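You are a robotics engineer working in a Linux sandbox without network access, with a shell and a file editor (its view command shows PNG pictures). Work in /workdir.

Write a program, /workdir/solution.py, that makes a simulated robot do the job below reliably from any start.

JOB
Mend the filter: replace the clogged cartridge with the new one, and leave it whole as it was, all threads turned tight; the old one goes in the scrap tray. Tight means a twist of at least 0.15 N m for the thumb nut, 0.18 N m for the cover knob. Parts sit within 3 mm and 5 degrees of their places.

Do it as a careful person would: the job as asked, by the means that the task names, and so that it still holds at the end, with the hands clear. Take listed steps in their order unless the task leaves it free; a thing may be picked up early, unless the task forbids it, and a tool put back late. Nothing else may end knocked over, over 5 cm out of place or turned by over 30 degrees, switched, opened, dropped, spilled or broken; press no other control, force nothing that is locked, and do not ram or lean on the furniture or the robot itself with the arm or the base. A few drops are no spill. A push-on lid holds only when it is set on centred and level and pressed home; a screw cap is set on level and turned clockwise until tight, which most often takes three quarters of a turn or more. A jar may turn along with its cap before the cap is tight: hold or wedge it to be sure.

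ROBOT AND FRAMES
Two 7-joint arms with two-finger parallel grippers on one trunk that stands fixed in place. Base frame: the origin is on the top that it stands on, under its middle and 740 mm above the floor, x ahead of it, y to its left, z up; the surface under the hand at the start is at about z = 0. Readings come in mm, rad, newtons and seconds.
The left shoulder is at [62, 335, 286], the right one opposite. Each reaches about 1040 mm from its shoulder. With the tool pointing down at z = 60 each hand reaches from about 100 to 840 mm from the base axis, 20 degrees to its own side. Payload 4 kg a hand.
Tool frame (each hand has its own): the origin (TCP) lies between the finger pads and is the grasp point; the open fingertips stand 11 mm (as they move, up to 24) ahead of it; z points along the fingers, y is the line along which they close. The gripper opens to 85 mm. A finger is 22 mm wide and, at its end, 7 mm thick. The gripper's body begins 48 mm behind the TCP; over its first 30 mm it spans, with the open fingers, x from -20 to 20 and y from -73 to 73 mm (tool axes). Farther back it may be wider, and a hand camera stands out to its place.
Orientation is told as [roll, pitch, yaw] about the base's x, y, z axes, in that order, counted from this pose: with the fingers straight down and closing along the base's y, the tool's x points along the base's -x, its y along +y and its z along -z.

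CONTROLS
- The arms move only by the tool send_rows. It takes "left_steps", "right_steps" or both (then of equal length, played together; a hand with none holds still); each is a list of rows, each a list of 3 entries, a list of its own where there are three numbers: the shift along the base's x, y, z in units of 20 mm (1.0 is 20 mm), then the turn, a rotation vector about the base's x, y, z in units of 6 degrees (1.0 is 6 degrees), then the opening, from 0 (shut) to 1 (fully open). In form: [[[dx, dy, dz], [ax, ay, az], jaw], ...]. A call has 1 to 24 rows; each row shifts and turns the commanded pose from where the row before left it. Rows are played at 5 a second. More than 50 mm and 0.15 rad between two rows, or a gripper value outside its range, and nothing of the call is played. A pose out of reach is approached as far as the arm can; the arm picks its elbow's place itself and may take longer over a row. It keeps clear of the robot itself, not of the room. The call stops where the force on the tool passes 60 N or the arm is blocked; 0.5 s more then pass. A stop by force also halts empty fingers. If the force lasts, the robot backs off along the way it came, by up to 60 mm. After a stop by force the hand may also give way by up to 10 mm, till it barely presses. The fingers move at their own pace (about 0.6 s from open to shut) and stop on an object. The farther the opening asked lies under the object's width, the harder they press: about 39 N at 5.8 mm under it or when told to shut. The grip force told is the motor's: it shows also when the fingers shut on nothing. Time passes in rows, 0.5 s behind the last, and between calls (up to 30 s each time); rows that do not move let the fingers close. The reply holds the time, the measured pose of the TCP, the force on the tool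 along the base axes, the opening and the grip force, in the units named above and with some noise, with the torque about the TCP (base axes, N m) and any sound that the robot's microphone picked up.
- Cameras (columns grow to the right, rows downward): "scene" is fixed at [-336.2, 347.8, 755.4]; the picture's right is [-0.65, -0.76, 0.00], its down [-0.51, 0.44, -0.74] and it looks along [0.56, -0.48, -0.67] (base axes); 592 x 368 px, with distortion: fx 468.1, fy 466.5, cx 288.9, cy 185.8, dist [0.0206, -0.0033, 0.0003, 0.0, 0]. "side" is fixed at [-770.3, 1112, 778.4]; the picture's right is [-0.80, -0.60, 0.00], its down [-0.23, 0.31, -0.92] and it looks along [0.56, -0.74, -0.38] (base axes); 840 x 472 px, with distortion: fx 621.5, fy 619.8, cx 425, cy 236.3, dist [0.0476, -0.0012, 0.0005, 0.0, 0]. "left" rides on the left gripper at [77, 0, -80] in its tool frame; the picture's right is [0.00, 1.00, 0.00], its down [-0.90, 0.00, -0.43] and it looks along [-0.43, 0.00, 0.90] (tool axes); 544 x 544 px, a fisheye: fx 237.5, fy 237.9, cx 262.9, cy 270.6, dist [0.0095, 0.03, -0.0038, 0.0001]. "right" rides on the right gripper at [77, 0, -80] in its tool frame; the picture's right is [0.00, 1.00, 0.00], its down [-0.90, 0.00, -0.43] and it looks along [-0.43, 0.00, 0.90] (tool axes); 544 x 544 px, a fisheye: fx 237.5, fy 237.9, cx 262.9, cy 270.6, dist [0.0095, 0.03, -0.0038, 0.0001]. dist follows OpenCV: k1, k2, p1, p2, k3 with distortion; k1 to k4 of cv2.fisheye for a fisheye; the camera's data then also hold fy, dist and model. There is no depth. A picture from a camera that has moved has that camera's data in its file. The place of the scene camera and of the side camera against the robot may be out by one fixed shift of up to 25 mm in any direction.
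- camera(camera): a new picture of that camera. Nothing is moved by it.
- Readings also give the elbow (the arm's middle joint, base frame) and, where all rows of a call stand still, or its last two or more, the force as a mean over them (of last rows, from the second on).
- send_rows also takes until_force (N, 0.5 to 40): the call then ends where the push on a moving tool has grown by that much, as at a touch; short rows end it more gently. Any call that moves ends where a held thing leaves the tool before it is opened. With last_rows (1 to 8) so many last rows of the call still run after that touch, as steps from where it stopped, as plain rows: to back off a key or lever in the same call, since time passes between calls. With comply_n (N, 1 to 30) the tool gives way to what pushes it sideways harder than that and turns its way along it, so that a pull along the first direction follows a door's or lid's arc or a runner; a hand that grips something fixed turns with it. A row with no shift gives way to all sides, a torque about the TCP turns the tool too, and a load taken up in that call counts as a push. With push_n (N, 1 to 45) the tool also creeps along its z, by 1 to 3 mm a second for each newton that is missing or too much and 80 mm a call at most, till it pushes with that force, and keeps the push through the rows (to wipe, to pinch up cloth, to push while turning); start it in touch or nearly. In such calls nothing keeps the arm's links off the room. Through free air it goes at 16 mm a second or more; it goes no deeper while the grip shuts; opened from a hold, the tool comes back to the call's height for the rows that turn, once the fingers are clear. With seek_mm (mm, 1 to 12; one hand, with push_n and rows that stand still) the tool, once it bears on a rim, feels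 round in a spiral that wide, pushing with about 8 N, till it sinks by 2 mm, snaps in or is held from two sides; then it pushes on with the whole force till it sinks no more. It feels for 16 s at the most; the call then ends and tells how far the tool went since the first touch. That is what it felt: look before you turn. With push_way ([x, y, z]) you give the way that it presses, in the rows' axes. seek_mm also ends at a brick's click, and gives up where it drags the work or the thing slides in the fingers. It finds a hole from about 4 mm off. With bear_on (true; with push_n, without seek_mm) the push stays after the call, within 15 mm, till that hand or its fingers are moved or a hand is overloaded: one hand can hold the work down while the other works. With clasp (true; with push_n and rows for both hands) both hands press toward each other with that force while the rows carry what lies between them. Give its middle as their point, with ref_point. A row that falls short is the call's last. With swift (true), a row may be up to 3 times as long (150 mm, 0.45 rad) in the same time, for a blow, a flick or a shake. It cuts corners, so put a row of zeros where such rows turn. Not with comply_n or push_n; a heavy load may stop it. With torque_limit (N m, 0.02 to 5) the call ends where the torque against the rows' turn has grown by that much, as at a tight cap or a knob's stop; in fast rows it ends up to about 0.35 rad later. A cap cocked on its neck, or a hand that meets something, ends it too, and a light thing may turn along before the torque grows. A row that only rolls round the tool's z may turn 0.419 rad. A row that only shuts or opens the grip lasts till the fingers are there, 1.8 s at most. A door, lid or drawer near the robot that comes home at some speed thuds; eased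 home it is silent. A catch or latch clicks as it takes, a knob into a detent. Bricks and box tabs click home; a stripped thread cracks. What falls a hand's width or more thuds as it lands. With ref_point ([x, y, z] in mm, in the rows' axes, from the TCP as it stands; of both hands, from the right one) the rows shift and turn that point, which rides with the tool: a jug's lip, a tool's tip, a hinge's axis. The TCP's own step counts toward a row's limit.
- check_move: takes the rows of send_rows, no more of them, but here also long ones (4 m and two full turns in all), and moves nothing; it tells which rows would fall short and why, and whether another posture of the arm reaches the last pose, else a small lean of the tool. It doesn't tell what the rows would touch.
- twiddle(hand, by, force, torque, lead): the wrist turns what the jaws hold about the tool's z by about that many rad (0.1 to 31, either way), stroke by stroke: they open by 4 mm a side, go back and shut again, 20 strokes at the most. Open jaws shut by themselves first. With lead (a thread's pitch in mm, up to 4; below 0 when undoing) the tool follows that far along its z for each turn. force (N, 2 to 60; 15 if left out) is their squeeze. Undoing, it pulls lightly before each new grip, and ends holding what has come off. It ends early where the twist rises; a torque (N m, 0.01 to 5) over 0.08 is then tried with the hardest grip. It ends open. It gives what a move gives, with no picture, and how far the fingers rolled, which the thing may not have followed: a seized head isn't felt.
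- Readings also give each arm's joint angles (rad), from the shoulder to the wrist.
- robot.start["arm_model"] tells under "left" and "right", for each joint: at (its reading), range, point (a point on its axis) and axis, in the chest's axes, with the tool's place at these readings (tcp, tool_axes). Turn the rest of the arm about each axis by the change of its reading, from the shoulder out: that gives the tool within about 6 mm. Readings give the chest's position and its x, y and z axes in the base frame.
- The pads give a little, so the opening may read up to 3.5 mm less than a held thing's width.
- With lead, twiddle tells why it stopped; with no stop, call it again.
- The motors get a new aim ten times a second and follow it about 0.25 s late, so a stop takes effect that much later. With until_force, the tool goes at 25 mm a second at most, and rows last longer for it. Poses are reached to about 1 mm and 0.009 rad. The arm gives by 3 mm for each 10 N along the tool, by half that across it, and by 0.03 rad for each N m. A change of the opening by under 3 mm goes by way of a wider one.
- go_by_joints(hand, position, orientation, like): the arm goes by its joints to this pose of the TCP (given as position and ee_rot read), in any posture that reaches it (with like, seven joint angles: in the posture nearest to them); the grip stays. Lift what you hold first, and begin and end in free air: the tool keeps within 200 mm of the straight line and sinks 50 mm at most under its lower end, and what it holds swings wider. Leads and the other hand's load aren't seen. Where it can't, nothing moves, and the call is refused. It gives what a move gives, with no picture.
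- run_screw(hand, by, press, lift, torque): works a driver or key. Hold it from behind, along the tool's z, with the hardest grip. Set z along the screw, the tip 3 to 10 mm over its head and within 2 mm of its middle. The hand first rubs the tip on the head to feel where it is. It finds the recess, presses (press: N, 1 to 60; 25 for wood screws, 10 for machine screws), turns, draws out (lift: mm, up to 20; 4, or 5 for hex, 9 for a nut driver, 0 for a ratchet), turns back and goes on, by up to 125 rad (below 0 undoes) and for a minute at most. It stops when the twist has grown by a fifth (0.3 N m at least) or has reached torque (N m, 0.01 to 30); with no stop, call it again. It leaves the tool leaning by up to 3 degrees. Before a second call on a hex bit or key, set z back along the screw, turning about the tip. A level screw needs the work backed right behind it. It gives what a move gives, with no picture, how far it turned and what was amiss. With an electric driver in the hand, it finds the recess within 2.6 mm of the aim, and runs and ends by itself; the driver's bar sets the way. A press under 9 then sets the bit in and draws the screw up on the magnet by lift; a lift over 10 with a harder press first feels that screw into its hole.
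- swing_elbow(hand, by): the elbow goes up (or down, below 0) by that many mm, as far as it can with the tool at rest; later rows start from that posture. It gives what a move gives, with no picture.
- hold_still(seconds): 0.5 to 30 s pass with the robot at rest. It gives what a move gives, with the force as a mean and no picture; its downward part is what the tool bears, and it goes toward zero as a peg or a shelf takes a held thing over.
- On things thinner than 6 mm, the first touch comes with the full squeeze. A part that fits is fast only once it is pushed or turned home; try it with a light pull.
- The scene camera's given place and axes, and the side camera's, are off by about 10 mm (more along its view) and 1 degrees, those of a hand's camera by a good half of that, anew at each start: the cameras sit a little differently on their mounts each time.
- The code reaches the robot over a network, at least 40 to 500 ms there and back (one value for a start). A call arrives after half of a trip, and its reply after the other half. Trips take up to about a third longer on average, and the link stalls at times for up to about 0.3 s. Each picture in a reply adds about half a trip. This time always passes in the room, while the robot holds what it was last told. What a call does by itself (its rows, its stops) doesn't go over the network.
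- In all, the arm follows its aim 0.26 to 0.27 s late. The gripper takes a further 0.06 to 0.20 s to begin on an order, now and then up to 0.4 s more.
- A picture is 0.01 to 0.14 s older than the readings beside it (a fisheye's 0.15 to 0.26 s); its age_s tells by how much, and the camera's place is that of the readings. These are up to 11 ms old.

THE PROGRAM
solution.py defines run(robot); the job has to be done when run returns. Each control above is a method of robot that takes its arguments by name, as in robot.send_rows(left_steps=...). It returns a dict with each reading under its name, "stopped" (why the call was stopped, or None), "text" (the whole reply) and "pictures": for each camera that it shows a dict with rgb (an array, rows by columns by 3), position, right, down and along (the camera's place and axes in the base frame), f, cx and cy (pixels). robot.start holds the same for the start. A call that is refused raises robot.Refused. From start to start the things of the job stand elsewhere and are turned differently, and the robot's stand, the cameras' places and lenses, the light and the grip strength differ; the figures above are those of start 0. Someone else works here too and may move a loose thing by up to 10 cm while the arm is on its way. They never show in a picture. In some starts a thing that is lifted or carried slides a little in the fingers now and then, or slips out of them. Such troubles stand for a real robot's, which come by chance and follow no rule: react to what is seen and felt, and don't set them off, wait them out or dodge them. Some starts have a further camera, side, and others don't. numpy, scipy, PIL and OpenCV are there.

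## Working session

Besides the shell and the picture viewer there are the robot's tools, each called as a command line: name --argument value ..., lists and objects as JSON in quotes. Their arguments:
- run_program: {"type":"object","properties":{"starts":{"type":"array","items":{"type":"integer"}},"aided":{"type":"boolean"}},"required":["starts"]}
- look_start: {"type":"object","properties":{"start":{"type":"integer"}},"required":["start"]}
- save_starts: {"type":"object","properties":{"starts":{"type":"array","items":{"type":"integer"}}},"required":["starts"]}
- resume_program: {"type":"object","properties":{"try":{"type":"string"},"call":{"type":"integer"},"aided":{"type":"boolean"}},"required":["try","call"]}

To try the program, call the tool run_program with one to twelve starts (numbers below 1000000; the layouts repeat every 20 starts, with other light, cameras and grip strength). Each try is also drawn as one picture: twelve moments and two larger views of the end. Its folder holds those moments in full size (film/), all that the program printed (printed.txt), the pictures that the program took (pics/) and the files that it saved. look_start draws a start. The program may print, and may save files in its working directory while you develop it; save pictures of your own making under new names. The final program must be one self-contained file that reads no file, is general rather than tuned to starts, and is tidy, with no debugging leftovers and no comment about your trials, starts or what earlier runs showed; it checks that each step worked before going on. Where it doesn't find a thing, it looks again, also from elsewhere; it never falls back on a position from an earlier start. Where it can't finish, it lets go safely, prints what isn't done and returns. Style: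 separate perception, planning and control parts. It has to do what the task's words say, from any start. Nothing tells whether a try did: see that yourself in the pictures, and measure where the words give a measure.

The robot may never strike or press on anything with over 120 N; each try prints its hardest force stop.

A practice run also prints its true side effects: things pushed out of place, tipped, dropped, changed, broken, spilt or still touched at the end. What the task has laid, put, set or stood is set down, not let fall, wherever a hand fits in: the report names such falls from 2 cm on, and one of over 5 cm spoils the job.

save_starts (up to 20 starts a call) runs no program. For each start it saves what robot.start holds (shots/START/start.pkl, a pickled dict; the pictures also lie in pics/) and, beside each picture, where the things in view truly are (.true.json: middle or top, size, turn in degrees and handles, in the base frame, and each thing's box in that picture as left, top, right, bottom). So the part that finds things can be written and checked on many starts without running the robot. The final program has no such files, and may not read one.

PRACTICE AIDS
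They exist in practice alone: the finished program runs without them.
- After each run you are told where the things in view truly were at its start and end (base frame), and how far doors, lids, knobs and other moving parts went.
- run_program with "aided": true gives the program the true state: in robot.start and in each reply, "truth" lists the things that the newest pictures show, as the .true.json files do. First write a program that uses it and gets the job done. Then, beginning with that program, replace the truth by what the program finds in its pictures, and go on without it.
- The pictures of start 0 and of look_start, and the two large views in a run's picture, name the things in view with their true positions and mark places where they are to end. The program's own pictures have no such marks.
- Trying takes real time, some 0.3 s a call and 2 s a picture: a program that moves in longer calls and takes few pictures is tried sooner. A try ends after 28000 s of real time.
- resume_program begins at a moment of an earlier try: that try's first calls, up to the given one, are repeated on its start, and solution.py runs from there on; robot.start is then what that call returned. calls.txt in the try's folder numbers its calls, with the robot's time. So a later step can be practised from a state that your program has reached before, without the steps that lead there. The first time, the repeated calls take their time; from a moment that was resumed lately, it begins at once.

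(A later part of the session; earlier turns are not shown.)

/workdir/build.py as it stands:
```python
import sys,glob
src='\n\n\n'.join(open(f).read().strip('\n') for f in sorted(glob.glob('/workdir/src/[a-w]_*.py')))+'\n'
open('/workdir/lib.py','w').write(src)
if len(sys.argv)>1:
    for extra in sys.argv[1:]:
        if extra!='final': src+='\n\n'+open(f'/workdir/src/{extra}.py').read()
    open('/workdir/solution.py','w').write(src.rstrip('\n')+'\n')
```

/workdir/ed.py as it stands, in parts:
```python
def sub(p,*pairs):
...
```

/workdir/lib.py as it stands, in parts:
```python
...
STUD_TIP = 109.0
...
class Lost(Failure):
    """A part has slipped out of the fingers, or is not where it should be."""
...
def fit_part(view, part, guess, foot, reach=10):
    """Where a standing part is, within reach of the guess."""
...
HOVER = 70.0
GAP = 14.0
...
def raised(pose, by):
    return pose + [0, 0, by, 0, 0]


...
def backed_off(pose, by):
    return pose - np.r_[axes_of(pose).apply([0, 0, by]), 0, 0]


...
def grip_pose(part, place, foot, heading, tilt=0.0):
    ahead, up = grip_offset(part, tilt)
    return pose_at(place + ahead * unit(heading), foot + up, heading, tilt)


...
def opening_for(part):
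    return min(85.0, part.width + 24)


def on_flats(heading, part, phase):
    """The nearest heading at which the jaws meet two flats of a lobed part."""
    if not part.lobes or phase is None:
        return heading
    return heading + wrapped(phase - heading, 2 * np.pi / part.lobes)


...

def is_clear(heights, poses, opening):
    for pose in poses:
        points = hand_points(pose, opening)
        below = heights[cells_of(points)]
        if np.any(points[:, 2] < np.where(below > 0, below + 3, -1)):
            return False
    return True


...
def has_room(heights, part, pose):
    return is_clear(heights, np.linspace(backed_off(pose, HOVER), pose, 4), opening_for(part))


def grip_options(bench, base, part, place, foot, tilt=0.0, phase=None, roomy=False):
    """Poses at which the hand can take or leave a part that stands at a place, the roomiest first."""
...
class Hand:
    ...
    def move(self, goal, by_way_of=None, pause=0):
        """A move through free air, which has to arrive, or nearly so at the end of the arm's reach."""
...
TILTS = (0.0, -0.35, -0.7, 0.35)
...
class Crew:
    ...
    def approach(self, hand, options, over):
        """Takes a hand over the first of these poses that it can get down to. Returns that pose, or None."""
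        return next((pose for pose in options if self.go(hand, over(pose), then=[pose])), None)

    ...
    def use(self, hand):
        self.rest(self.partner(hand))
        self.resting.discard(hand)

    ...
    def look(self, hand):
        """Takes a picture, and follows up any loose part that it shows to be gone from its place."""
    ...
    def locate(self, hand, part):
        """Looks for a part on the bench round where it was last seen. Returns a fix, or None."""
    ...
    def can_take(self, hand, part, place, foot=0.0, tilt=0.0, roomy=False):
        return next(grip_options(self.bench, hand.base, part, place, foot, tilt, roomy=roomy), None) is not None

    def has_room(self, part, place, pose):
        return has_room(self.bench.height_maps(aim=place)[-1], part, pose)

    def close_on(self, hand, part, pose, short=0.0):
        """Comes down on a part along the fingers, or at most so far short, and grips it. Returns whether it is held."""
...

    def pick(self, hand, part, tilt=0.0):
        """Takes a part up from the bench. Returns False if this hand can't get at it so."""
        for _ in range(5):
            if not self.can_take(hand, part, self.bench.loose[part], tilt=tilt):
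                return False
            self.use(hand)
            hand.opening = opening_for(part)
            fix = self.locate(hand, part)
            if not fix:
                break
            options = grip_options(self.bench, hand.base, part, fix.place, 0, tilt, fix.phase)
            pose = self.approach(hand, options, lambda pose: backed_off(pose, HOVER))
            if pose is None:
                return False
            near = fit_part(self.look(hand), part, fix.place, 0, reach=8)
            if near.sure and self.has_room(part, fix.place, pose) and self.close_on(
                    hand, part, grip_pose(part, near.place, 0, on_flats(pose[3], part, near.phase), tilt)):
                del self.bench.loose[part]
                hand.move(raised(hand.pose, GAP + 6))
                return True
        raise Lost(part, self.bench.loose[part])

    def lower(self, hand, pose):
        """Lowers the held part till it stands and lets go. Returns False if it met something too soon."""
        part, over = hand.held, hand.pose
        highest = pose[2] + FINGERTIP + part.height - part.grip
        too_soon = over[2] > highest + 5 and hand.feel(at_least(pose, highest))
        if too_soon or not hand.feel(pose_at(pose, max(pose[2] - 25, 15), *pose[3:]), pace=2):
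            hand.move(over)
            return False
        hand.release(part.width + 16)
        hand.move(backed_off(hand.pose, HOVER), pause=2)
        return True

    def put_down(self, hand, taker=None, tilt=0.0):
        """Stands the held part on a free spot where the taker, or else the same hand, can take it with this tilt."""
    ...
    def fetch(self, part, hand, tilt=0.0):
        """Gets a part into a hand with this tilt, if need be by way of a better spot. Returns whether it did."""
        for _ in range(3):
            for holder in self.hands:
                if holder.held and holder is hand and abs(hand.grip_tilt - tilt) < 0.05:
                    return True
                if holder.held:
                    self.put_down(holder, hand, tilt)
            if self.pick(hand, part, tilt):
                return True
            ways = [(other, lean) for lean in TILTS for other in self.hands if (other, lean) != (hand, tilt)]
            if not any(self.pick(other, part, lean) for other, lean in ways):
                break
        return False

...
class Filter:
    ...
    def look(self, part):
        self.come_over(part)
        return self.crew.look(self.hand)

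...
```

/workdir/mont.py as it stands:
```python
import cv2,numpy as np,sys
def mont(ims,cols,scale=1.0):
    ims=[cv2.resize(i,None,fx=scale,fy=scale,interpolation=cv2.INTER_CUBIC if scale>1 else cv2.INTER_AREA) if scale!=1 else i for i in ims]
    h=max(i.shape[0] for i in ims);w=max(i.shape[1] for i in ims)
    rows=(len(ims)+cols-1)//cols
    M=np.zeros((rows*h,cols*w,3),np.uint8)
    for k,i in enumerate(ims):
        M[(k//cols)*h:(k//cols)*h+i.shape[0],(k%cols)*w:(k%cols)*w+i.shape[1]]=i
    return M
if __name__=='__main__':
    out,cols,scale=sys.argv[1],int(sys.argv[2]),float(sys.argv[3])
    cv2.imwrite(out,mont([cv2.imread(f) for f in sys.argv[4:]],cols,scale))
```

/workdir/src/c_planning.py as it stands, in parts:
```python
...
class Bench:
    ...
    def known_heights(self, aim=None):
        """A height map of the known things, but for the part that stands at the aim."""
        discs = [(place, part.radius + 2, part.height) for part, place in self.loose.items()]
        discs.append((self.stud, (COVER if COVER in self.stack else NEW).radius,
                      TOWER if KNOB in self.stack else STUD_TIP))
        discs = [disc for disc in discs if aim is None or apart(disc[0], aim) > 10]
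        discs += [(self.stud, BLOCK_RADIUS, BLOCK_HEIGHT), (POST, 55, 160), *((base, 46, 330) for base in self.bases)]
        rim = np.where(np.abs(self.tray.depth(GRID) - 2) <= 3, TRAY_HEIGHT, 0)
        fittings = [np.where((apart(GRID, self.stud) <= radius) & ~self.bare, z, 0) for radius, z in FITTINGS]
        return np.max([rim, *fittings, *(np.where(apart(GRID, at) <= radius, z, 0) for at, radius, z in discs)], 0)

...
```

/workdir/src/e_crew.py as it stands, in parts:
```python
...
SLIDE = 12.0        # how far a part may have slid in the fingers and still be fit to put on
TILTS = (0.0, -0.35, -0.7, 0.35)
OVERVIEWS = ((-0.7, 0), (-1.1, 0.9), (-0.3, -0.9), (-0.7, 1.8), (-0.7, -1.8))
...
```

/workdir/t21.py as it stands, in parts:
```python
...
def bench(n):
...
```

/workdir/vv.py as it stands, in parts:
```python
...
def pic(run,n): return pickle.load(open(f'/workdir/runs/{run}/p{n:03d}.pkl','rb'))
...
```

View /workdir/v/a.png

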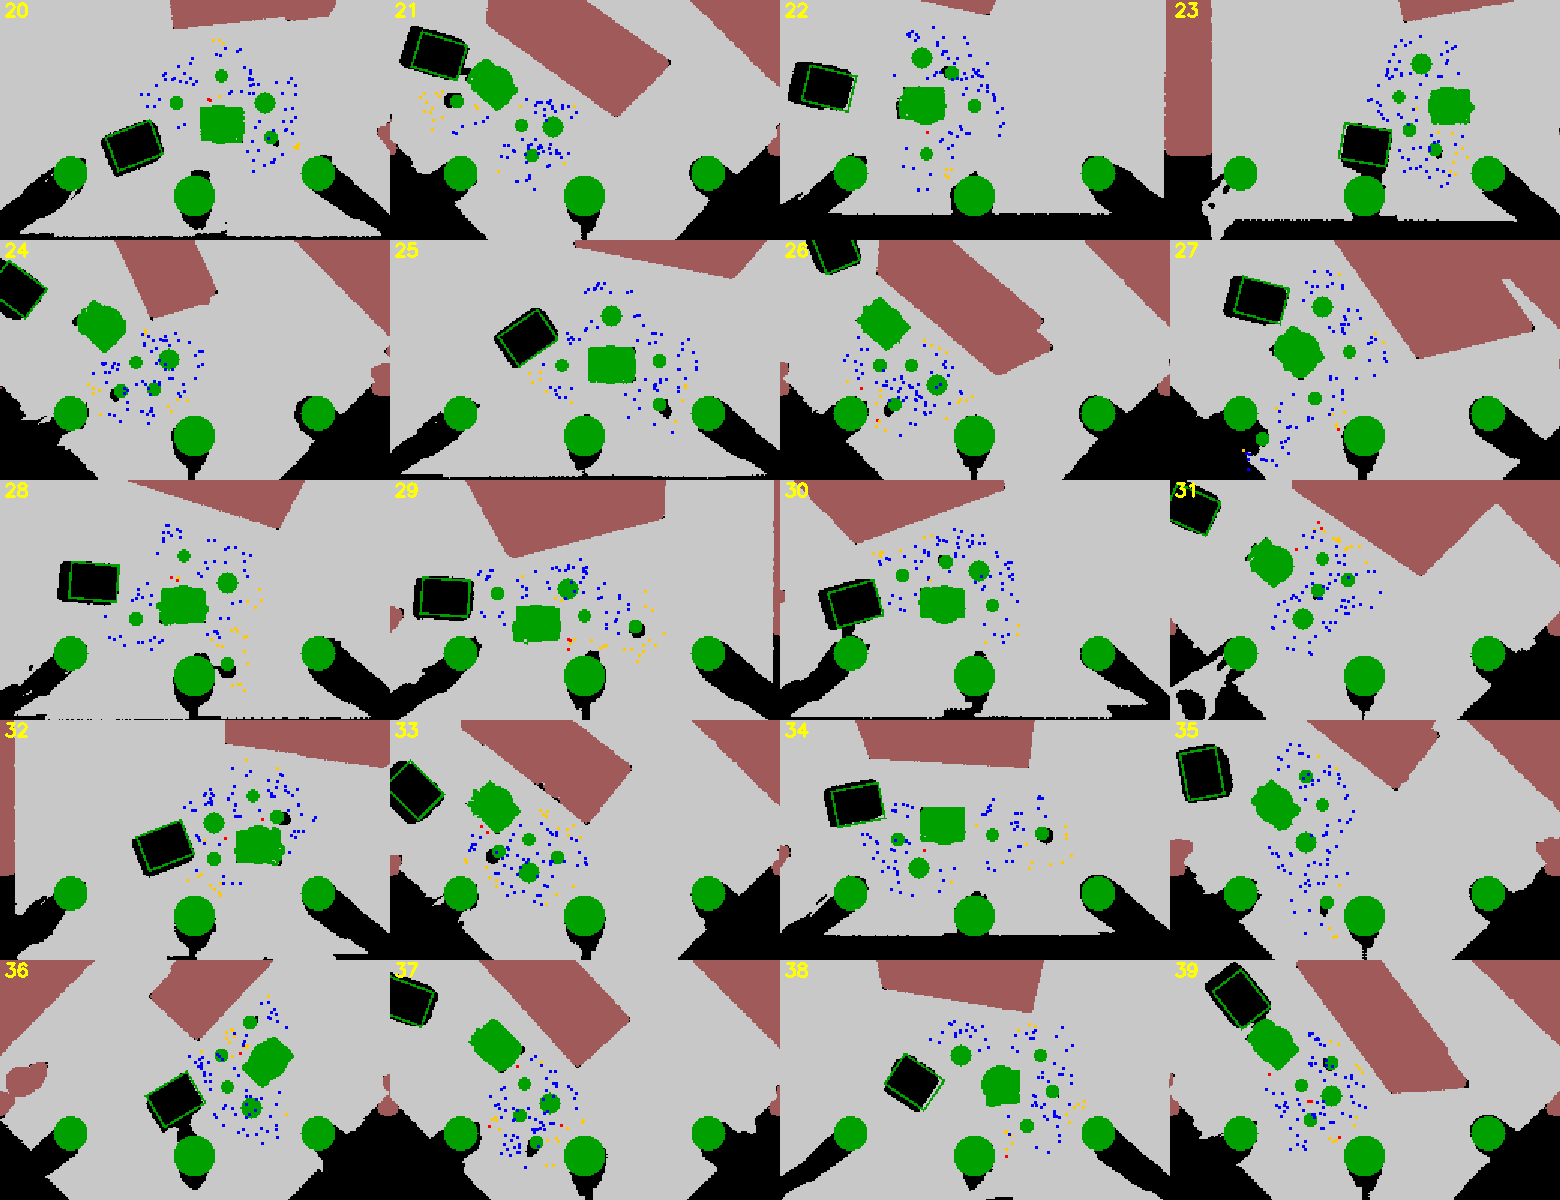

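```bash
cd /workdir && python3 - <<'E'
from ed import sub
sub('c_planning.py',
(('''        discs = [(place, part.radius + 2, part.height) for part, place in self.loose.items()]''','''        discs = [disc for disc'''),
'''        discs = [(place, part.radius + 2, part.height) for part, place in self.loose.items()]
        discs += [(self.stud, part.radius + 2, foot + part.height + 2) for part, foot in self.stack.items()]
        discs.append((self.stud, 10, STUD_TIP))
'''))
sub('e_crew.py',("TILTS = (0.0, -0.35, -0.7, 0.35)","TILTS = (0.0, -0.35, -0.7, 0.35, 0.7)"))
E
python3 build.py; time FREE=1 OMP_NUM_THREADS=1 python3 t22.py
```

```text
1600 Counter({'direct': 1342, 'relay': 245, 'none': 13}) Counter({' nut': 6, 'knob': 5, 'idge': 2})
none [(20, 'knob', 72), (26, ' nut', 183), (27, ' nut', 227), (28, 'knob', 67), (29, 'knob', 99), (29, 'knob', 94), (29, 'knob', 109), (32, ' nut', 91), (33, 'idge', 66), (37, 'idge', 275), (38, ' nut', 189), (39, ' nut', 178), (39, ' nut', 173)]
tight [((0.2, 'base330'), 27, 'idge'), ((0.5, 'post'), 32, ' nut'), ((0.9, 'cover'), 37, 'idge'), ((1.1, 'base-330'), 38, ' nut'), ((1.8, 'base330'), 34, 'over'), ((2.2, 'post'), 33, ' nut'), ((2.2, 'stud'), 31, 'knob'), ((2.4, 'base330'), 26, ' nut'), ((2.4, 'base330'), 28, ' nut'), ((2.6, 'base-329'), 25, 'idge'), ((2.9, 'base-330'), 38, 'idge'), ((2.9, 'cover'), 39, ' nut'), ((3.0, 'base330'), 26, ' nut'), ((3.0, 'post'), 35, 'idge'), ((3.1, 'base-329'), 23, 'idge'), ((3.1, 'post'), 26, 'over'), ((3.2, 'base330'), 34, 'over'), ((3.3, 'cover'), 37, ' nut'), ((3.4, 'base-330'), 38, 'idge'), ((3.5, 'plate'), 39, 'idge'), ((3.7, 'base330'), 33, 'idge'), ((3.7, 'plate'), 36, ' nut'), ((3.7, 'post'), 32, ' nut'), ((3.8, 'base330'), 26, 'idge'), ((3.8, 'cover'), 24, ' nut'), ((3.8, 'post'), 32,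 ' nut'), ((3.8, 'post'), 38, ' nut'), ((3.9, 'post'), 36, 'over'), ((3.9, 'tray'), 34, ' nut')]
real	2m14.580s
user	4m6.489s
sys	0m2.227s
```

```bash
cd /workdir && python3 - <<'E'
from ed import sub
sub('c_planning.py',
('''def is_clear(heights, poses, opening):''','''def unlike(poses, others):
    """Those of the poses that are not much the same as one of the others."""
    return (pose for pose in poses if all(np.linalg.norm((pose - other) * [1, 1, 1, 50, 50]) > 10 for other in others))


def is_clear(heights, poses, opening):'''))
sub('e_crew.py',
(('''    def pick(self, hand, part, tilt=0.0):''','''    def lower(self'''),
'''    def pick(self, hand, part, tilt=0.0, by_flats=True):
        """Takes a part up from the bench. Returns False if this hand can't get at it so."""
        tried = []
        for _ in range(5):
            if not self.can_take(hand, part, self.bench.loose[part], tilt=tilt):
                return False
            self.use(hand)
            hand.opening = opening_for(part)
            fix = self.locate(hand, part)
            if not fix:
                break
            options = grip_options(self.bench, hand.base, part, fix.place, 0, tilt, fix.phase if by_flats else None)
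            pose = self.approach(hand, unlike(options, tried), lambda pose: backed_off(pose, HOVER))
            if pose is None:
                return False
            tried.append(pose)
            near = fit_part(self.look(hand), part, fix.place, 0, reach=8)
            grip = grip_pose(part, near.place, 0, on_flats(pose[3], part, near.phase if by_flats else None), tilt)
            if near.sure and self.has_room(part, fix.place, pose) and self.close_on(hand, part, grip):
                del self.bench.loose[part]
                hand.move(raised(hand.pose, GAP + 6))
                return True
        raise Lost(part, self.bench.loose[part])

'''),
(('''        for _ in range(3):
            for holder in self.hands:
                if holder.held and holder is hand''','''        return False

    def put_in_tray'''),
'''        if hand.held and abs(hand.grip_tilt - tilt) < 0.05:
            return True
        for _ in range(3):
            for holder in self.hands:
                if holder.held:
                    self.put_down(holder, hand, tilt)
            if self.pick(hand, part, tilt):
                return True
            if not any(self.pick(other, part, lean, by_flats=False) for lean in TILTS for other in self.hands):
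                break
'''))
E
python3 build.py dev && OMP_NUM_THREADS=1 python3 mock.py $(seq 20 39) | cut -c1-70; grep -n "TOWER" lib.py; head -c 1500 runs/027_start91/calls.txt
```

```text
20 ok [] t=816 calls=425 pics=36 maxz=125 high=8 cpu=16 l:cover k@320,
21 ok [] t=809 calls=421 pics=36 maxz=125 high=7 cpu=16 r:cover k@188,
22 ok [] t=824 calls=432 pics=39 maxz=210 high=13 cpu=15 r:cover k@112
23 ok [] t=788 calls=413 pics=36 maxz=125 high=6 cpu=14 l:cover k@240,
24 ok [] t=797 calls=414 pics=36 maxz=125 high=8 cpu=15 r:cover k@196,
25 ok [] t=794 calls=414 pics=36 maxz=125 high=10 cpu=18 l:cover k@188
26 ok [] t=811 calls=418 pics=36 maxz=125 high=9 cpu=21 r:cover k@188,
27 ok [] t=821 calls=428 pics=39 maxz=125 high=8 cpu=23 r:cover k@224,
28 ok [] t=836 calls=435 pics=39 maxz=174 high=12 cpu=19 r:cover k@320
29 ok [] t=833 calls=436 pics=39 maxz=125 high=11 cpu=24 r:cover k@160
30 ok [] t=793 calls=415 pics=36 maxz=125 high=11 cpu=15 r:cover k@188
31 ok [] t=813 calls=422 pics=36 maxz=125 high=8 cpu=16 r:cover k@312,
32 ok [] t=792 calls=415 pics=36 maxz=125 high=8 cpu=17 l:cover k@320,
33 ok [] t=811 calls=420 pics=36 maxz=125 high=10 cpu=14 r:cover k@204
34 ok [] t=836 calls=438 pics=39 maxz=125 high=8 cpu=14 r:cover k@240,
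35 ok [] t=832 calls=436 pics=39 maxz=125 high=8 cpu=16 r:cover k@296,
36 ok [] t=809 calls=418 pics=36 maxz=189 high=10 cpu=15 l:cover k@184
37 ok [] t=811 calls=423 pics=36 maxz=125 high=9 cpu=16 r:cover k@192,
38 ok [] t=808 calls=420 pics=36 maxz=125 high=11 cpu=16 l:cover k@268
39 ok [] t=800 calls=417 pics=36 maxz=125 high=7 cpu=15 r:cover k@188,
492:TOWER = KNOB.seat + KNOB.height + 4
1524:        hand.move(at_least(hand.pose, TOWER + 40))
1 1.2 s send_rows
2 2.2 s send_rows
3 9.7 s go_by_joints
4 17.9 s go_by_joints
5 19.1 s send_rows
6 19.3 s camera
7 21.0 s send_rows
8 21.1 s camera
9 22.4 s check_move
10 24.1 s send_rows
11 25.4 s go_by_joints
12 25.7 s check_move
13 27.8 s send_rows
14 28.0 s camera
15 29.1 s check_move
16 32.6 s send_rows
17 32.8 s camera
18 33.5 s check_move
19 34.4 s send_rows
20 35.6 s send_rows
21 35.8 s camera
22 36.5 s check_move
23 37.3 s send_rows
24 40.4 s send_rows
25 41.7 s send_rows
26 41.9 s camera
27 42.5 s check_move
28 43.5 s send_rows
29 46.6 s send_rows
30 47.9 s send_rows
31 48.0 s camera
32 48.6 s check_move
33 49.5 s send_rows
34 50.8 s send_rows
35 51.0 s camera
36 51.7 s check_move
37 55.2 s send_rows
38 55.4 s camera
39 56.5 s check_move
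40 60.8 s send_rows
41 63.3 s go_by_joints
42 63.6 s check_move
43 68.3 s send_rows
44 68.5 s camera
45 69.4 s check_move
46 72.8 s send_rows
47 73.0 s camera
48 73.6 s check_move
49 74.6 s send_rows
50 75.9 s send_rows
51 76.0 s camera
52 76.7 s check_move
53 77.6 s send_rows
54 80.6 s send_rows
55 81.9 s send_rows
56 82.1 s camera
57 82.7 s check_move
58 83.7 s send_rows
59 86.8 s send_rows
60 88.1 s send_rows
61 88.2 s camera
62 88.8 s check_move
63 89.7 s send_rows
64 91.0 s send_rows
65 91.1 s camera
66 91.9 s check_move
67 95.4 s send_rows
68 95.5 s camera
69 96.6 s check_move
70 97.5 s send_rows
71 98.8 s send_rows
72 99.0 s camera
73 99.6 s check_move
74 100.5 s send_rows
75 104.9 s send_rows
76 107.0 s send_rows
77 107.9 s
```

```bash
cd /workdir && python3 build.py dev x3 && tail -20 solution.py | head -5
```

```text
def _run(robot):
    rng = np.random.default_rng(int(abs(robot.start['left_position'][0]) * 10 + np.asarray(robot.start['pictures']['left']['rgb']).sum()))
    job = Job(robot); drops = []
    plain = robot.__getattr__('send_rows')
```

run_program --starts '[92,93,94,95,96,97,98,99,100,101,102,103]' --aided true

```text
start 92: the program ran to its end; ended at 448 s after 190 calls; force stops 0; side effects: none; picture: runs/028_start92/film.png
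truly, at the start (base frame, mm): new cartridge middle [267.0, -226.0, 16.0], turned 36.0 degrees; filter cover middle [190.0, -170.0, 67.0], turned -90.0 degrees; thumb nut middle [190.0, -170.0, 80.0], turned -90.0 degrees; cover knob middle [190.0, -170.0, 108.0], turned -90.0 degrees; clogged cartridge middle [190.0, -170.0, 58.0], turned -90.0 degrees; vac scrap top [188.0, 78.0, 4.0], turned -69.0 degrees; filter leaflet middle [529.0, -306.0, 133.0], turned -98.0 degrees
truly, at the end (base frame, mm): new cartridge middle [267.0, -226.0, 16.0], turned 36.0 degrees; filter cover middle [190.0, -170.0, 67.0], turned -90.0 degrees; thumb nut middle [190.0, -170.0, 80.0], turned -90.0 degrees; cover knob middle [417.0, -175.0, 15.0], turned -95.0 degrees; clogged cartridge middle [190.0, -170.0, 58.0], turned -90.0 degrees; vac scrap top [188.0, 78.0, 4.0], turned -69.0 degrees
Stopped, since the cover knob lies where no hand gets at it. Not done: take off the cover knob, take off the cover, take off the thumb nut, scrap the clogged cartridge, put on the new cartridge, put on the thumb nut, put on the cover, put on the cover knob.
returned at t=447 calls=190 pics=25 cpu=69; 140:the cover knob was lost; 170:the cover knob was lost; 185:the cover knob lies where no hand gets at it

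start 93: the program ran to its end; ended at 505 s after 278 calls; force stops 0; side effects: none; picture: runs/028_start93/film.png
truly, at the start (base frame, mm): new cartridge middle [172.0, 233.0, 16.0], turned 28.0 degrees; filter cover middle [297.0, 240.0, 67.0], turned -135.0 degrees; thumb nut middle [297.0, 240.0, 80.0], turned -135.0 degrees; cover knob middle [297.0, 240.0, 108.0], turned -135.0 degrees; clogged cartridge middle [297.0, 240.0, 58.0], turned -135.0 degrees; vac scrap top [336.0, 453.0, 4.0], turned -135.0 degrees; filter leaflet middle [454.0, 100.0, 133.0], turned -128.0 degrees; scrap tray middle [336.0, 453.0, 18.0], turned -135.0 degrees
truly, at the end (base frame, mm): new cartridge middle [172.0, 233.0, 16.0], turned 28.0 degrees; filter cover middle [125.0, 147.0, 31.0], turned -120.0 degrees; thumb nut middle [217.0, 151.0, 28.0], turned 173.0 degrees; cover knob middle [209.0, 148.0, 11.0], turned -17.0 degrees; clogged cartridge middle [297.0, 240.0, 58.0], turned -135.0 degrees; vac scrap top [336.0, 453.0, 4.0], turned -135.0 degrees
Stopped, since the thumb nut is nowhere to be found. Not done: take off the thumb nut, scrap the clogged cartridge, put on the new cartridge, put on the thumb nut, put on the cover, put on the cover knob.
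returned at t=505 calls=278 pics=35 cpu=27; 219:the thumb nut was lost; 271:the thumb nut is nowhere to be found

start 94: the program ran to its end; ended at 1131 s after 642 calls; force stops 0; side effects: none; picture: runs/028_start94/film.png
truly, at the start (base frame, mm): new cartridge middle [212.0, -187.0, 16.0], turned -38.0 degrees; filter cover middle [240.0, 80.0, 67.0], turned -90.0 degrees; thumb nut middle [240.0, 80.0, 80.0], turned -90.0 degrees; cover knob middle [240.0, 80.0, 108.0], turned -90.0 degrees; clogged cartridge middle [240.0, 80.0, 58.0], turned -90.0 degrees; vac scrap top [296.0, 311.0, 4.0], turned -79.0 degrees; filter leaflet middle [494.0, 57.0, 133.0], turned -94.0 degrees; scrap tray middle [296.0, 311.0, 18.0], turned -79.0 degrees; thread sealant tin middle [655.0, 540.0, 38.0], turned -76.0 degrees
truly, at the end (base frame, mm): new cartridge middle [241.0, 79.0, 58.0], turned -10.0 degrees; filter cover middle [240.0, 80.0, 67.0], turned -87.0 degrees; thumb nut middle [240.0, 80.0, 80.0], turned 117.0 degrees; cover knob middle [240.0, 80.0, 108.0], turned 59.0 degrees; clogged cartridge middle [298.0, 309.0, 20.0], turned 61.0 degrees; vac scrap top [296.0, 311.0, 4.0], turned -79.0 degrees
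returned at t=1131 calls=642 pics=61 cpu=81; 132:the cover knob was lost; 143:the right hand did not get where it was sent (out of reach); 170:the cover knob was lost; 303:the thumb nut was lost; 336:the clogged cartridge was lost

start 95: the program ran to its end; ended at 1136 s after 606 calls; force stops 0; side effects: none; picture: runs/028_start95/film.png
truly, at the start (base frame, mm): new cartridge middle [31.0, 103.0, 16.0], turned -90.0 degrees; filter cover middle [297.0, 240.0, 67.0], turned -135.0 degrees; thumb nut middle [297.0, 240.0, 80.0], turned -135.0 degrees; cover knob middle [297.0, 240.0, 108.0], turned -135.0 degrees; clogged cartridge middle [297.0, 240.0, 58.0], turned -135.0 degrees; vac scrap top [379.0, 433.0, 4.0], turned -169.0 degrees; filter leaflet middle [539.0, 18.0, 133.0], turned -128.0 degrees; scrap tray middle [379.0, 433.0, 18.0], turned -169.0 degrees
truly, at the end (base frame, mm): new cartridge middle [297.0, 240.0, 58.0], turned 109.0 degrees; filter cover middle [297.0, 240.0, 67.0], turned -135.0 degrees; thumb nut middle [297.0, 240.0, 80.0], turned -152.0 degrees; cover knob middle [297.0, 240.0, 108.0], turned -65.0 degrees; clogged cartridge middle [377.0, 434.0, 20.0], turned -7.0 degrees; vac scrap top [379.0, 433.0, 4.0], turned -169.0 degrees
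returned at t=1136 calls=606 pics=59 cpu=66; 133:the cover knob was lost; 230:the thumb nut was lost; 288:the new cartridge was lost; 450:the cover knob was lost

start 96: the program ran to its end; ended at 674 s after 310 calls; force stops 0; side effects: none; picture: runs/028_start96/film.png
truly, at the start (base frame, mm): new cartridge middle [358.0, -156.0, 16.0], turned -94.0 degrees; filter cover middle [255.0, -198.0, 67.0], turned -45.0 degrees; thumb nut middle [255.0, -198.0, 80.0], turned -45.0 degrees; cover knob middle [255.0, -198.0, 108.0], turned -45.0 degrees; clogged cartridge middle [255.0, -198.0, 58.0], turned -45.0 degrees; vac scrap top [151.0, 50.0, 4.0], turned -59.0 degrees; filter leaflet middle [523.0, -93.0, 133.0], turned -44.0 degrees
truly, at the end (base frame, mm): new cartridge middle [203.0, -122.0, 17.0], turned 157.0 degrees; filter cover middle [208.0, -72.0, 31.0], turned -46.0 degrees; thumb nut middle [133.0, -172.0, 6.0], turned 96.0 degrees; cover knob middle [140.0, -129.0, 11.0], turned 76.0 degrees; clogged cartridge middle [167.0, 28.0, 20.0], turned -74.0 degrees; vac scrap top [151.0, 50.0, 4.0], turned -59.0 degrees; thread sealant tin middle [223.0, 421.0, 38.0], turned -31.0 degrees
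Stopped, since the new cartridge lies where no hand gets at it. Not done: put on the new cartridge, put on the thumb nut, put on the cover, put on the cover knob.
returned at t=674 calls=310 pics=34 cpu=38; 223:the thumb nut was lost; 255:the clogged cartridge was lost; 282:the new cartridge was lost; 305:the new cartridge lies where no hand gets at it

start 97: the program ran to its end; ended at 1204 s after 617 calls; force stops 0; side effects: none; picture: runs/028_start97/film.png
truly, at the start (base frame, mm): new cartridge middle [37.0, 140.0, 16.0], turned 32.0 degrees; filter cover middle [297.0, 240.0, 67.0], turned -135.0 degrees; thumb nut middle [297.0, 240.0, 80.0], turned -135.0 degrees; cover knob middle [297.0, 240.0, 108.0], turned -135.0 degrees; clogged cartridge middle [297.0, 240.0, 58.0], turned -135.0 degrees; vac scrap top [412.0, 478.0, 4.0], turned -110.0 degrees; filter leaflet middle [455.0, 97.0, 133.0], turned -137.0 degrees; scrap tray middle [412.0, 478.0, 18.0], turned -110.0 degrees
truly, at the end (base frame, mm): new cartridge middle [298.0, 240.0, 58.0], turned -96.0 degrees; filter cover middle [297.0, 240.0, 67.0], turned -135.0 degrees; thumb nut middle [297.0, 240.0, 80.0], turned -20.0 degrees; cover knob middle [297.0, 240.0, 108.0], turned 53.0 degrees; clogged cartridge middle [397.0, 470.0, 20.0], turned -149.0 degrees; vac scrap top [412.0, 478.0, 4.0], turned -110.0 degrees
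returned at t=1204 calls=617 pics=60 cpu=71; 216:the thumb nut was lost; 274:the new cartridge was lost; 303:the new cartridge was lost

start 98: the program ran to its end; ended at 384 s after 226 calls; force stops 0; side effects: none; picture: runs/028_start98/film.png
truly, at the start (base frame, mm): new cartridge middle [178.0, -211.0, 16.0], turned -22.0 degrees; filter cover middle [190.0, -70.0, 67.0], turned -90.0 degrees; thumb nut middle [190.0, -70.0, 80.0], turned -90.0 degrees; cover knob middle [190.0, -70.0, 108.0], turned -90.0 degrees; clogged cartridge middle [190.0, -70.0, 58.0], turned -90.0 degrees; vac scrap top [198.0, 160.0, 4.0], turned -124.0 degrees; filter leaflet middle [506.0, 32.0, 133.0], turned -99.0 degrees
truly, at the end (base frame, mm): new cartridge middle [178.0, -211.0, 16.0], turned -22.0 degrees; filter cover middle [196.0, -68.0, 80.0], turned -85.0 degrees; thumb nut middle [190.0, -70.0, 80.0], turned -90.0 degrees; cover knob middle [119.0, -172.0, 11.0], turned -119.0 degrees; clogged cartridge middle [190.0, -70.0, 58.0], turned -90.0 degrees; vac scrap top [198.0, 160.0, 4.0], turned -124.0 degrees; scrap tray middle [198.0, 160.0, 18.0], turned -124.0 degrees
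Stopped, since the cover lies where no hand gets at it. Not done: take off the cover, take off the thumb nut, scrap the clogged cartridge, put on the new cartridge, put on the thumb nut, put on the cover, put on the cover knob.
returned at t=384 calls=226 pics=38 cpu=48; 132:the cover knob was lost; 162:the cover was lost; 221:the cover lies where no hand gets at it

start 99: the program ran to its end; ended at 1150 s after 553 calls; force stops 0; side effects: none; picture: runs/028_start99/film.png
truly, at the start (base frame, mm): new cartridge middle [245.0, 90.0, 16.0], turned -106.0 degrees; filter cover middle [297.0, 240.0, 67.0], turned -135.0 degrees; thumb nut middle [297.0, 240.0, 80.0], turned -135.0 degrees; cover knob middle [297.0, 240.0, 108.0], turned -135.0 degrees; clogged cartridge middle [297.0, 240.0, 58.0], turned -135.0 degrees; vac scrap top [418.0, 328.0, 4.0], turned -142.0 degrees; filter leaflet middle [391.0, -22.0, 133.0], turned -144.0 degrees; scrap tray middle [418.0, 328.0, 18.0], turned -142.0 degrees
truly, at the end (base frame, mm): new cartridge middle [298.0, 240.0, 58.0], turned -106.0 degrees; filter cover middle [297.0, 240.0, 67.0], turned -135.0 degrees; thumb nut middle [297.0, 240.0, 80.0], turned -153.0 degrees; cover knob middle [297.0, 240.0, 108.0], turned 60.0 degrees; clogged cartridge middle [417.0, 328.0, 20.0], turned -143.0 degrees; vac scrap top [418.0, 328.0, 4.0], turned -142.0 degrees; filter leaflet middle [391.0, -22.0, 133.0], turned -144.0 degrees
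returned at t=1149 calls=553 pics=51 cpu=41; 221:the thumb nut was lost; 408:the cover knob was lost; 437:the cover knob was lost

start 100: the program ran to its end; ended at 1230 s after 552 calls; force stops 0; side effects: none; picture: runs/028_start100/film.png
truly, at the start (base frame, mm): new cartridge middle [152.0, -201.0, 16.0], turned -1.0 degrees; filter cover middle [190.0, -70.0, 67.0], turned -90.0 degrees; thumb nut middle [190.0, -70.0, 80.0], turned -90.0 degrees; cover knob middle [190.0, -70.0, 108.0], turned -90.0 degrees; clogged cartridge middle [190.0, -70.0, 58.0], turned -90.0 degrees; vac scrap top [134.0, 161.0, 4.0], turned -69.0 degrees; filter leaflet middle [554.0, -140.0, 133.0], turned -83.0 degrees; thread sealant tin middle [605.0, 390.0, 38.0], turned -76.0 degrees
truly, at the end (base frame, mm): new cartridge middle [190.0, -70.0, 58.0], turned 5.0 degrees; filter cover middle [190.0, -70.0, 67.0], turned -90.0 degrees; thumb nut middle [190.0, -70.0, 80.0], turned 140.0 degrees; cover knob middle [190.0, -70.0, 108.0], turned 100.0 degrees; clogged cartridge middle [135.0, 161.0, 20.0], turned 48.0 degrees; vac scrap top [134.0, 161.0, 4.0], turned -69.0 degrees
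returned at t=1230 calls=552 pics=50 cpu=52; 133:the cover knob was lost; 300:the thumb nut was lost; 341:the thumb nut was lost

start 101: the program ran to its end; ended at 928 s after 484 calls; force stops 0; side effects: none; picture: runs/028_start101/film.png
truly, at the start (base frame, mm): new cartridge middle [252.0, 336.0, 16.0], turned -116.0 degrees; filter cover middle [297.0, 240.0, 67.0], turned -135.0 degrees; thumb nut middle [297.0, 240.0, 80.0], turned -135.0 degrees; cover knob middle [297.0, 240.0, 108.0], turned -135.0 degrees; clogged cartridge middle [297.0, 240.0, 58.0], turned -135.0 degrees; vac scrap top [373.0, 387.0, 4.0], turned -107.0 degrees; filter leaflet middle [407.0, 31.0, 133.0], turned -126.0 degrees; scrap tray middle [373.0, 387.0, 18.0], turned -107.0 degrees
truly, at the end (base frame, mm): new cartridge middle [296.0, 240.0, 58.0], turned 179.0 degrees; filter cover middle [297.0, 241.0, 67.0], turned -135.0 degrees; thumb nut middle [297.0, 240.0, 80.0], turned -152.0 degrees; cover knob middle [297.0, 240.0, 108.0], turned 58.0 degrees; clogged cartridge middle [372.0, 387.0, 20.0], turned -132.0 degrees; vac scrap top [373.0, 387.0, 4.0], turned -107.0 degrees
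returned at t=928 calls=484 pics=39 cpu=31; 217:the thumb nut was lost

start 102: the program ran to its end; ended at 1172 s after 607 calls; force stops 0; side effects: none; picture: runs/028_start102/film.png
truly, at the start (base frame, mm): new cartridge middle [323.0, 60.0, 16.0], turned -177.0 degrees; filter cover middle [240.0, 130.0, 67.0], turned -90.0 degrees; thumb nut middle [240.0, 130.0, 80.0], turned -90.0 degrees; cover knob middle [240.0, 130.0, 108.0], turned -90.0 degrees; clogged cartridge middle [240.0, 130.0, 58.0], turned -90.0 degrees; vac scrap top [287.0, 388.0, 4.0], turned -104.0 degrees; scrap tray middle [287.0, 388.0, 18.0], turned -104.0 degrees; filter leaflet middle [608.0, 141.0, 133.0], turned -102.0 degrees
truly, at the end (base frame, mm): new cartridge middle [240.0, 131.0, 58.0], turned -108.0 degrees; filter cover middle [240.0, 131.0, 67.0], turned -93.0 degrees; thumb nut middle [240.0, 130.0, 80.0], turned 68.0 degrees; cover knob middle [240.0, 130.0, 108.0], turned -58.0 degrees; clogged cartridge middle [290.0, 387.0, 20.0], turned -5.0 degrees; vac scrap top [287.0, 388.0, 4.0], turned -104.0 degrees
returned at t=1172 calls=607 pics=56 cpu=99; 135:the cover knob was lost; 171:the cover knob was lost; 316:the thumb nut was lost; 347:the clogged cartridge was lost

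start 103: the program ran to its end; ended at 1232 s after 646 calls; force stops 0; side effects: none; picture: runs/028_start103/film.png
truly, at the start (base frame, mm): new cartridge middle [127.0, -183.0, 16.0], turned -140.0 degrees; filter cover middle [240.0, -220.0, 67.0], turned -90.0 degrees; thumb nut middle [240.0, -220.0, 80.0], turned -90.0 degrees; cover knob middle [240.0, -220.0, 108.0], turned -90.0 degrees; clogged cartridge middle [240.0, -220.0, 58.0], turned -90.0 degrees; vac scrap top [137.0, -2.0, 4.0], turned -100.0 degrees; filter leaflet middle [597.0, -278.0, 133.0], turned -78.0 degrees; thread sealant tin middle [655.0, 240.0, 38.0], turned -76.0 degrees
truly, at the end (base frame, mm): new cartridge middle [240.0, -221.0, 58.0], turned -141.0 degrees; filter cover middle [240.0, -220.0, 67.0], turned 169.0 degrees; thumb nut middle [240.0, -220.0, 80.0], turned -42.0 degrees; cover knob middle [240.0, -220.0, 108.0], turned 90.0 degrees; clogged cartridge middle [163.0, -5.0, 20.0], turned 44.0 degrees; vac scrap top [137.0, -2.0, 4.0], turned -100.0 degrees
returned at t=1232 calls=646 pics=71 cpu=108; 147:the cover was lost; 229:the cover was lost; 355:the thumb nut was lost; 388:the clogged cartridge was lost; 506:the cover was lost
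```

```bash
cd /workdir; for s in 92 93 96 98; do echo == $s; grep -E "PIC|^#" runs/028_start$s/log.txt | awk '/DROP/{f=1} f' | tail -32 | cut -c1-190; done
```

```text
== 92
# DROP cover knob
# !!! TROUBLE the cover knob was lost
# recover the cover knob was lost 
# find cover knob [ 255.6 -171.2] False 
# do [ 255.6 -171.2] False 
  145 PIC left W267,-226,16 C190,-170,67 N190,-170,80/y-90 K411,-114,15/t90/y1 O190,-170,58 T188,78,4/y-69
# examine [ 412. -116.] 
  152 PIC right W267,-226,16 C190,-170,67 N190,-170,80/y-90 K411,-114,15/t90/y1 O190,-170,58 T188,78,4/y-69
  155 PIC right W267,-226,16 C190,-170,67 N190,-170,80/y-90 K411,-114,15/t90/y1 O190,-170,58 T188,78,4/y-69
  158 PIC right W267,-226,16 C190,-170,67 N190,-170,80/y-90 K411,-114,15/t90/y1 O190,-170,58 T188,78,4/y-69
# examine -> Posture(centre=array([ 410.5, -114.5,   16.2]), way=np.float64(0.06544984694978735), lean=1.5707963267948966, match=0.8126930948582549)
# stand_up Posture(centre=array([ 410.5, -114.5,   16.2]), way=np.float64(0.06544984694978735), lean=1.5707963267948966, match=0.8126930948582549) 
# carry_into_the_open right Posture(centre=array([ 410.5, -114.5,   16.2]), way=np.float64(0.06544984694978735), lean=1.5707963267948966, match=0.8126930948582549) 
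# DROP cover knob
# !!! TROUBLE the cover knob was lost
# recover the cover knob was lost 
# find cover knob [ 308.8 -128.1] False 
# do [ 308.8 -128.1] False 
  176 PIC right W267,-226,16 C190,-170,67 N190,-170,80/y-90 K417,-175,15/t90/y-95 O190,-170,58 T188,78,4/y-69
# examine [ 412. -176.] 
  179 PIC right W267,-226,16 C190,-170,67 N190,-170,80/y-90 K417,-175,15/t90/y-95 O190,-170,58 T188,78,4/y-69
  182 PIC right W267,-226,16 C190,-170,67 N190,-170,80/y-90 K417,-175,15/t90/y-95 O190,-170,58 T188,78,4/y-69
  185 PIC right W267,-226,16 C190,-170,67 N190,-170,80/y-90 K417,-175,15/t90/y-95 O190,-170,58 T188,78,4/y-69
# examine -> Posture(centre=array([ 416. , -176. ,   16.2]), way=np.float64(-1.832595714594046), lean=1.5707963267948966, match=0.8360599708325225)
# stand_up Posture(centre=array([ 416. , -176. ,   16.2]), way=np.float64(-1.832595714594046), lean=1.5707963267948966, match=0.8360599708325225) 
# !!! TROUBLE the cover knob lies where no hand gets at it
== 93
# DROP thumb nut
# !!! TROUBLE the thumb nut was lost
# recover the thumb nut was lost 
# find thumb nut [189.1 117.7] False 
# do [189.1 117.7] False 
  225 PIC right W172,233,16 C125,147,31 N217,151,28/y173 K209,148,11/y-17 O297,240,58 T336,453,4/y-135
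# examine [228. 144.] 
  228 PIC right W172,233,16 C125,147,31 N217,151,28/y173 K209,148,11/y-17 O297,240,58 T336,453,4/y-135
  231 PIC right W172,233,16 C125,147,31 N217,151,28/y173 K209,148,11/y-17 O297,240,58 T336,453,4/y-135
  235 PIC right W172,233,16 C125,147,31 N217,151,28/y173 K209,148,11/y-17 O297,240,58 T336,453,4/y-135
  239 PIC right W172,233,16 C125,147,31 N217,151,28/y173 K209,148,11/y-17 O297,240,58 T336,453,4/y-135
  242 PIC right W172,233,16 C125,147,31 N217,151,28/y173 K209,148,11/y-17 O297,240,58 T336,453,4/y-135
  245 PIC right W172,233,16 C125,147,31 N217,151,28/y173 K209,148,11/y-17 O297,240,58 T336,453,4/y-135
# examine [216. 172.] 
  248 PIC right W172,233,16 C125,147,31 N217,151,28/y173 K209,148,11/y-17 O297,240,58 T336,453,4/y-135
  252 PIC right W172,233,16 C125,147,31 N217,151,28/y173 K209,148,11/y-17 O297,240,58 T336,453,4/y-135
  255 PIC right W172,233,16 C125,147,31 N217,151,28/y173 K209,148,11/y-17 O297,240,58 T336,453,4/y-135
# examine [580. 116.] 
  261 PIC left W172,233,16 C125,147,31 N217,151,28/y173 K209,148,11/y-17 O297,240,58 T336,453,4/y-135
  264 PIC left W172,233,16 C125,147,31 N217,151,28/y173 K209,148,11/y-17 O297,240,58 T336,453,4/y-135
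  267 PIC left W172,233,16 C125,147,31 N217,151,28/y173 K209,148,11/y-17 O297,240,58 T336,453,4/y-135
# examine [524.  28.] 
  271 PIC left W172,233,16 C125,147,31 N217,151,28/y173 K209,148,11/y-17 O297,240,58 T336,453,4/y-135
# do -> False
# find -> False
# !!! TROUBLE the thumb nut is nowhere to be found
== 96
# DROP clogged cartridge
# !!! TROUBLE the clogged cartridge was lost
# recover the clogged cartridge was lost 
# find clogged cartridge [161.7  27.9] False 
# is_scrapped clogged cartridge 
# locate_tray right 
  264 PIC right W358,-156,16 C209,-73,31 N133,-172,6/y96 K143,-127,11/y71 O167,28,20 T151,50,4/y-59
#  tray Tray(centre=array([150.41,  50.65]), heading=np.float64(2.111215794285704))
# is_scrapped -> True
# find -> True
# fetch new cartridge left 
# pick left new cartridge 0.0 
  271 PIC left W358,-156,16 C209,-73,31 N133,-172,6/y96 K143,-127,11/y71 O167,28,20 T151,50,4/y-59
  274 PIC left W358,-156,16 C209,-73,31 N133,-172,6/y96 K143,-127,11/y71 O167,28,20 T151,50,4/y-59
# pick -> True
# fetch -> True
# set_on new cartridge 
# DROP new cartridge
# !!! TROUBLE the new cartridge was lost
# recover the new cartridge was lost 
# find new cartridge [ 256.6 -195.7] False 
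# search new cartridge 
  287 PIC left W203,-122,17/t90 C208,-72,31 N133,-172,6/y96 K140,-129,11/y76 O167,28,20 T151,50,4/y-59
# search -> False
# do [ 256.6 -195.7] False 
  290 PIC left W203,-122,17/t90 C208,-72,31 N133,-172,6/y96 K140,-129,11/y76 O167,28,20 T151,50,4/y-59
# examine [  0. -48.] 
  293 PIC left W203,-122,17/t90 C208,-72,31 N133,-172,6/y96 K140,-129,11/y76 O167,28,20 T151,50,4/y-59
  297 PIC left W203,-122,17/t90 C208,-72,31 N133,-172,6/y96 K140,-129,11/y76 O167,28,20 T151,50,4/y-59
# examine -> Posture(centre=array([ 16., -40.,  17.]), way=np.float64(2.6179938779914944), lean=1.5707963267948966, match=0.4289808781964117)
# stand_up Posture(centre=array([ 16., -40.,  17.]), way=np.float64(2.6179938779914944), lean=1.5707963267948966, match=0.4289808781964117) 
# !!! TROUBLE the new cartridge lies where no hand gets at it
== 98
# do -> True
# find -> True
# take_off cover 
  154 PIC left W178,-211,16 C190,-70,67 N190,-70,80/y-90 K119,-172,11/y-119 O190,-70,58 T198,160,4/y-124
# put_down left 
# DROP cover
# !!! TROUBLE the cover was lost
# recover the cover was lost 
# find cover [236.9 -19.6] False 
# do [236.9 -19.6] False 
  167 PIC left W178,-211,16 C196,-68,80/t22 N190,-70,80/y-90 K119,-172,11/y-119 O190,-70,58 T198,160,4/y-124
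# examine [204. -32.] 
  170 PIC left W178,-211,16 C196,-68,80/t22 N190,-70,80/y-90 K119,-172,11/y-119 O190,-70,58 T198,160,4/y-124
  173 PIC left W178,-211,16 C196,-68,80/t22 N190,-70,80/y-90 K119,-172,11/y-119 O190,-70,58 T198,160,4/y-124
  176 PIC left W178,-211,16 C196,-68,80/t22 N190,-70,80/y-90 K119,-172,11/y-119 O190,-70,58 T198,160,4/y-124
# examine [ 208. -104.] 
  180 PIC left W178,-211,16 C196,-68,80/t22 N190,-70,80/y-90 K119,-172,11/y-119 O190,-70,58 T198,160,4/y-124
  183 PIC left W178,-211,16 C196,-68,80/t22 N190,-70,80/y-90 K119,-172,11/y-119 O190,-70,58 T198,160,4/y-124
  186 PIC left W178,-211,16 C196,-68,80/t22 N190,-70,80/y-90 K119,-172,11/y-119 O190,-70,58 T198,160,4/y-124
# examine [  76. -308.] 
  190 PIC left W178,-211,16 C196,-68,80/t22 N190,-70,80/y-90 K119,-172,11/y-119 O190,-70,58 T198,160,4/y-124
  193 PIC left W178,-211,16 C196,-68,80/t22 N190,-70,80/y-90 K119,-172,11/y-119 O190,-70,58 T198,160,4/y-124
  196 PIC left W178,-211,16 C196,-68,80/t22 N190,-70,80/y-90 K119,-172,11/y-119 O190,-70,58 T198,160,4/y-124
  199 PIC left W178,-211,16 C196,-68,80/t22 N190,-70,80/y-90 K119,-172,11/y-119 O190,-70,58 T198,160,4/y-124
  202 PIC left W178,-211,16 C196,-68,80/t22 N190,-70,80/y-90 K119,-172,11/y-119 O190,-70,58 T198,160,4/y-124
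  205 PIC left W178,-211,16 C196,-68,80/t22 N190,-70,80/y-90 K119,-172,11/y-119 O190,-70,58 T198,160,4/y-124
# examine [44. -4.] 
  209 PIC left W178,-211,16 C196,-68,80/t22 N190,-70,80/y-90 K119,-172,11/y-119 O190,-70,58 T198,160,4/y-124
  213 PIC left W178,-211,16 C196,-68,80/t22 N190,-70,80/y-90 K119,-172,11/y-119 O190,-70,58 T198,160,4/y-124
# examine -> Posture(centre=array([30., 13., 27.]), way=np.float64(-1.3089969389957472), lean=1.5707963267948966, match=0.41978181388057406)
# stand_up Posture(centre=array([30., 13., 27.]), way=np.float64(-1.3089969389957472), lean=1.5707963267948966, match=0.41978181388057406) 
# !!! TROUBLE the cover lies where no hand gets at it
```

```bash
cd /workdir && python3 - <<'E'
from vv import *
ims=[]
for r,ns in (('028_start92',(176,179,182)),('028_start93',(225,228,231)),('028_start96',(287,290,297)),('028_start98',(167,170,173))):
    for n in ns:
        im=pic(r,n)['rgb'][...,::-1].copy()[:440];cv2.putText(im,r[-2:]+':%d'%n,(4,20),0,0.7,(0,255,255),2);ims.append(im)
cv2.imwrite('v/a.png',mont(ims,3))
E
```

```text
(no output)
```

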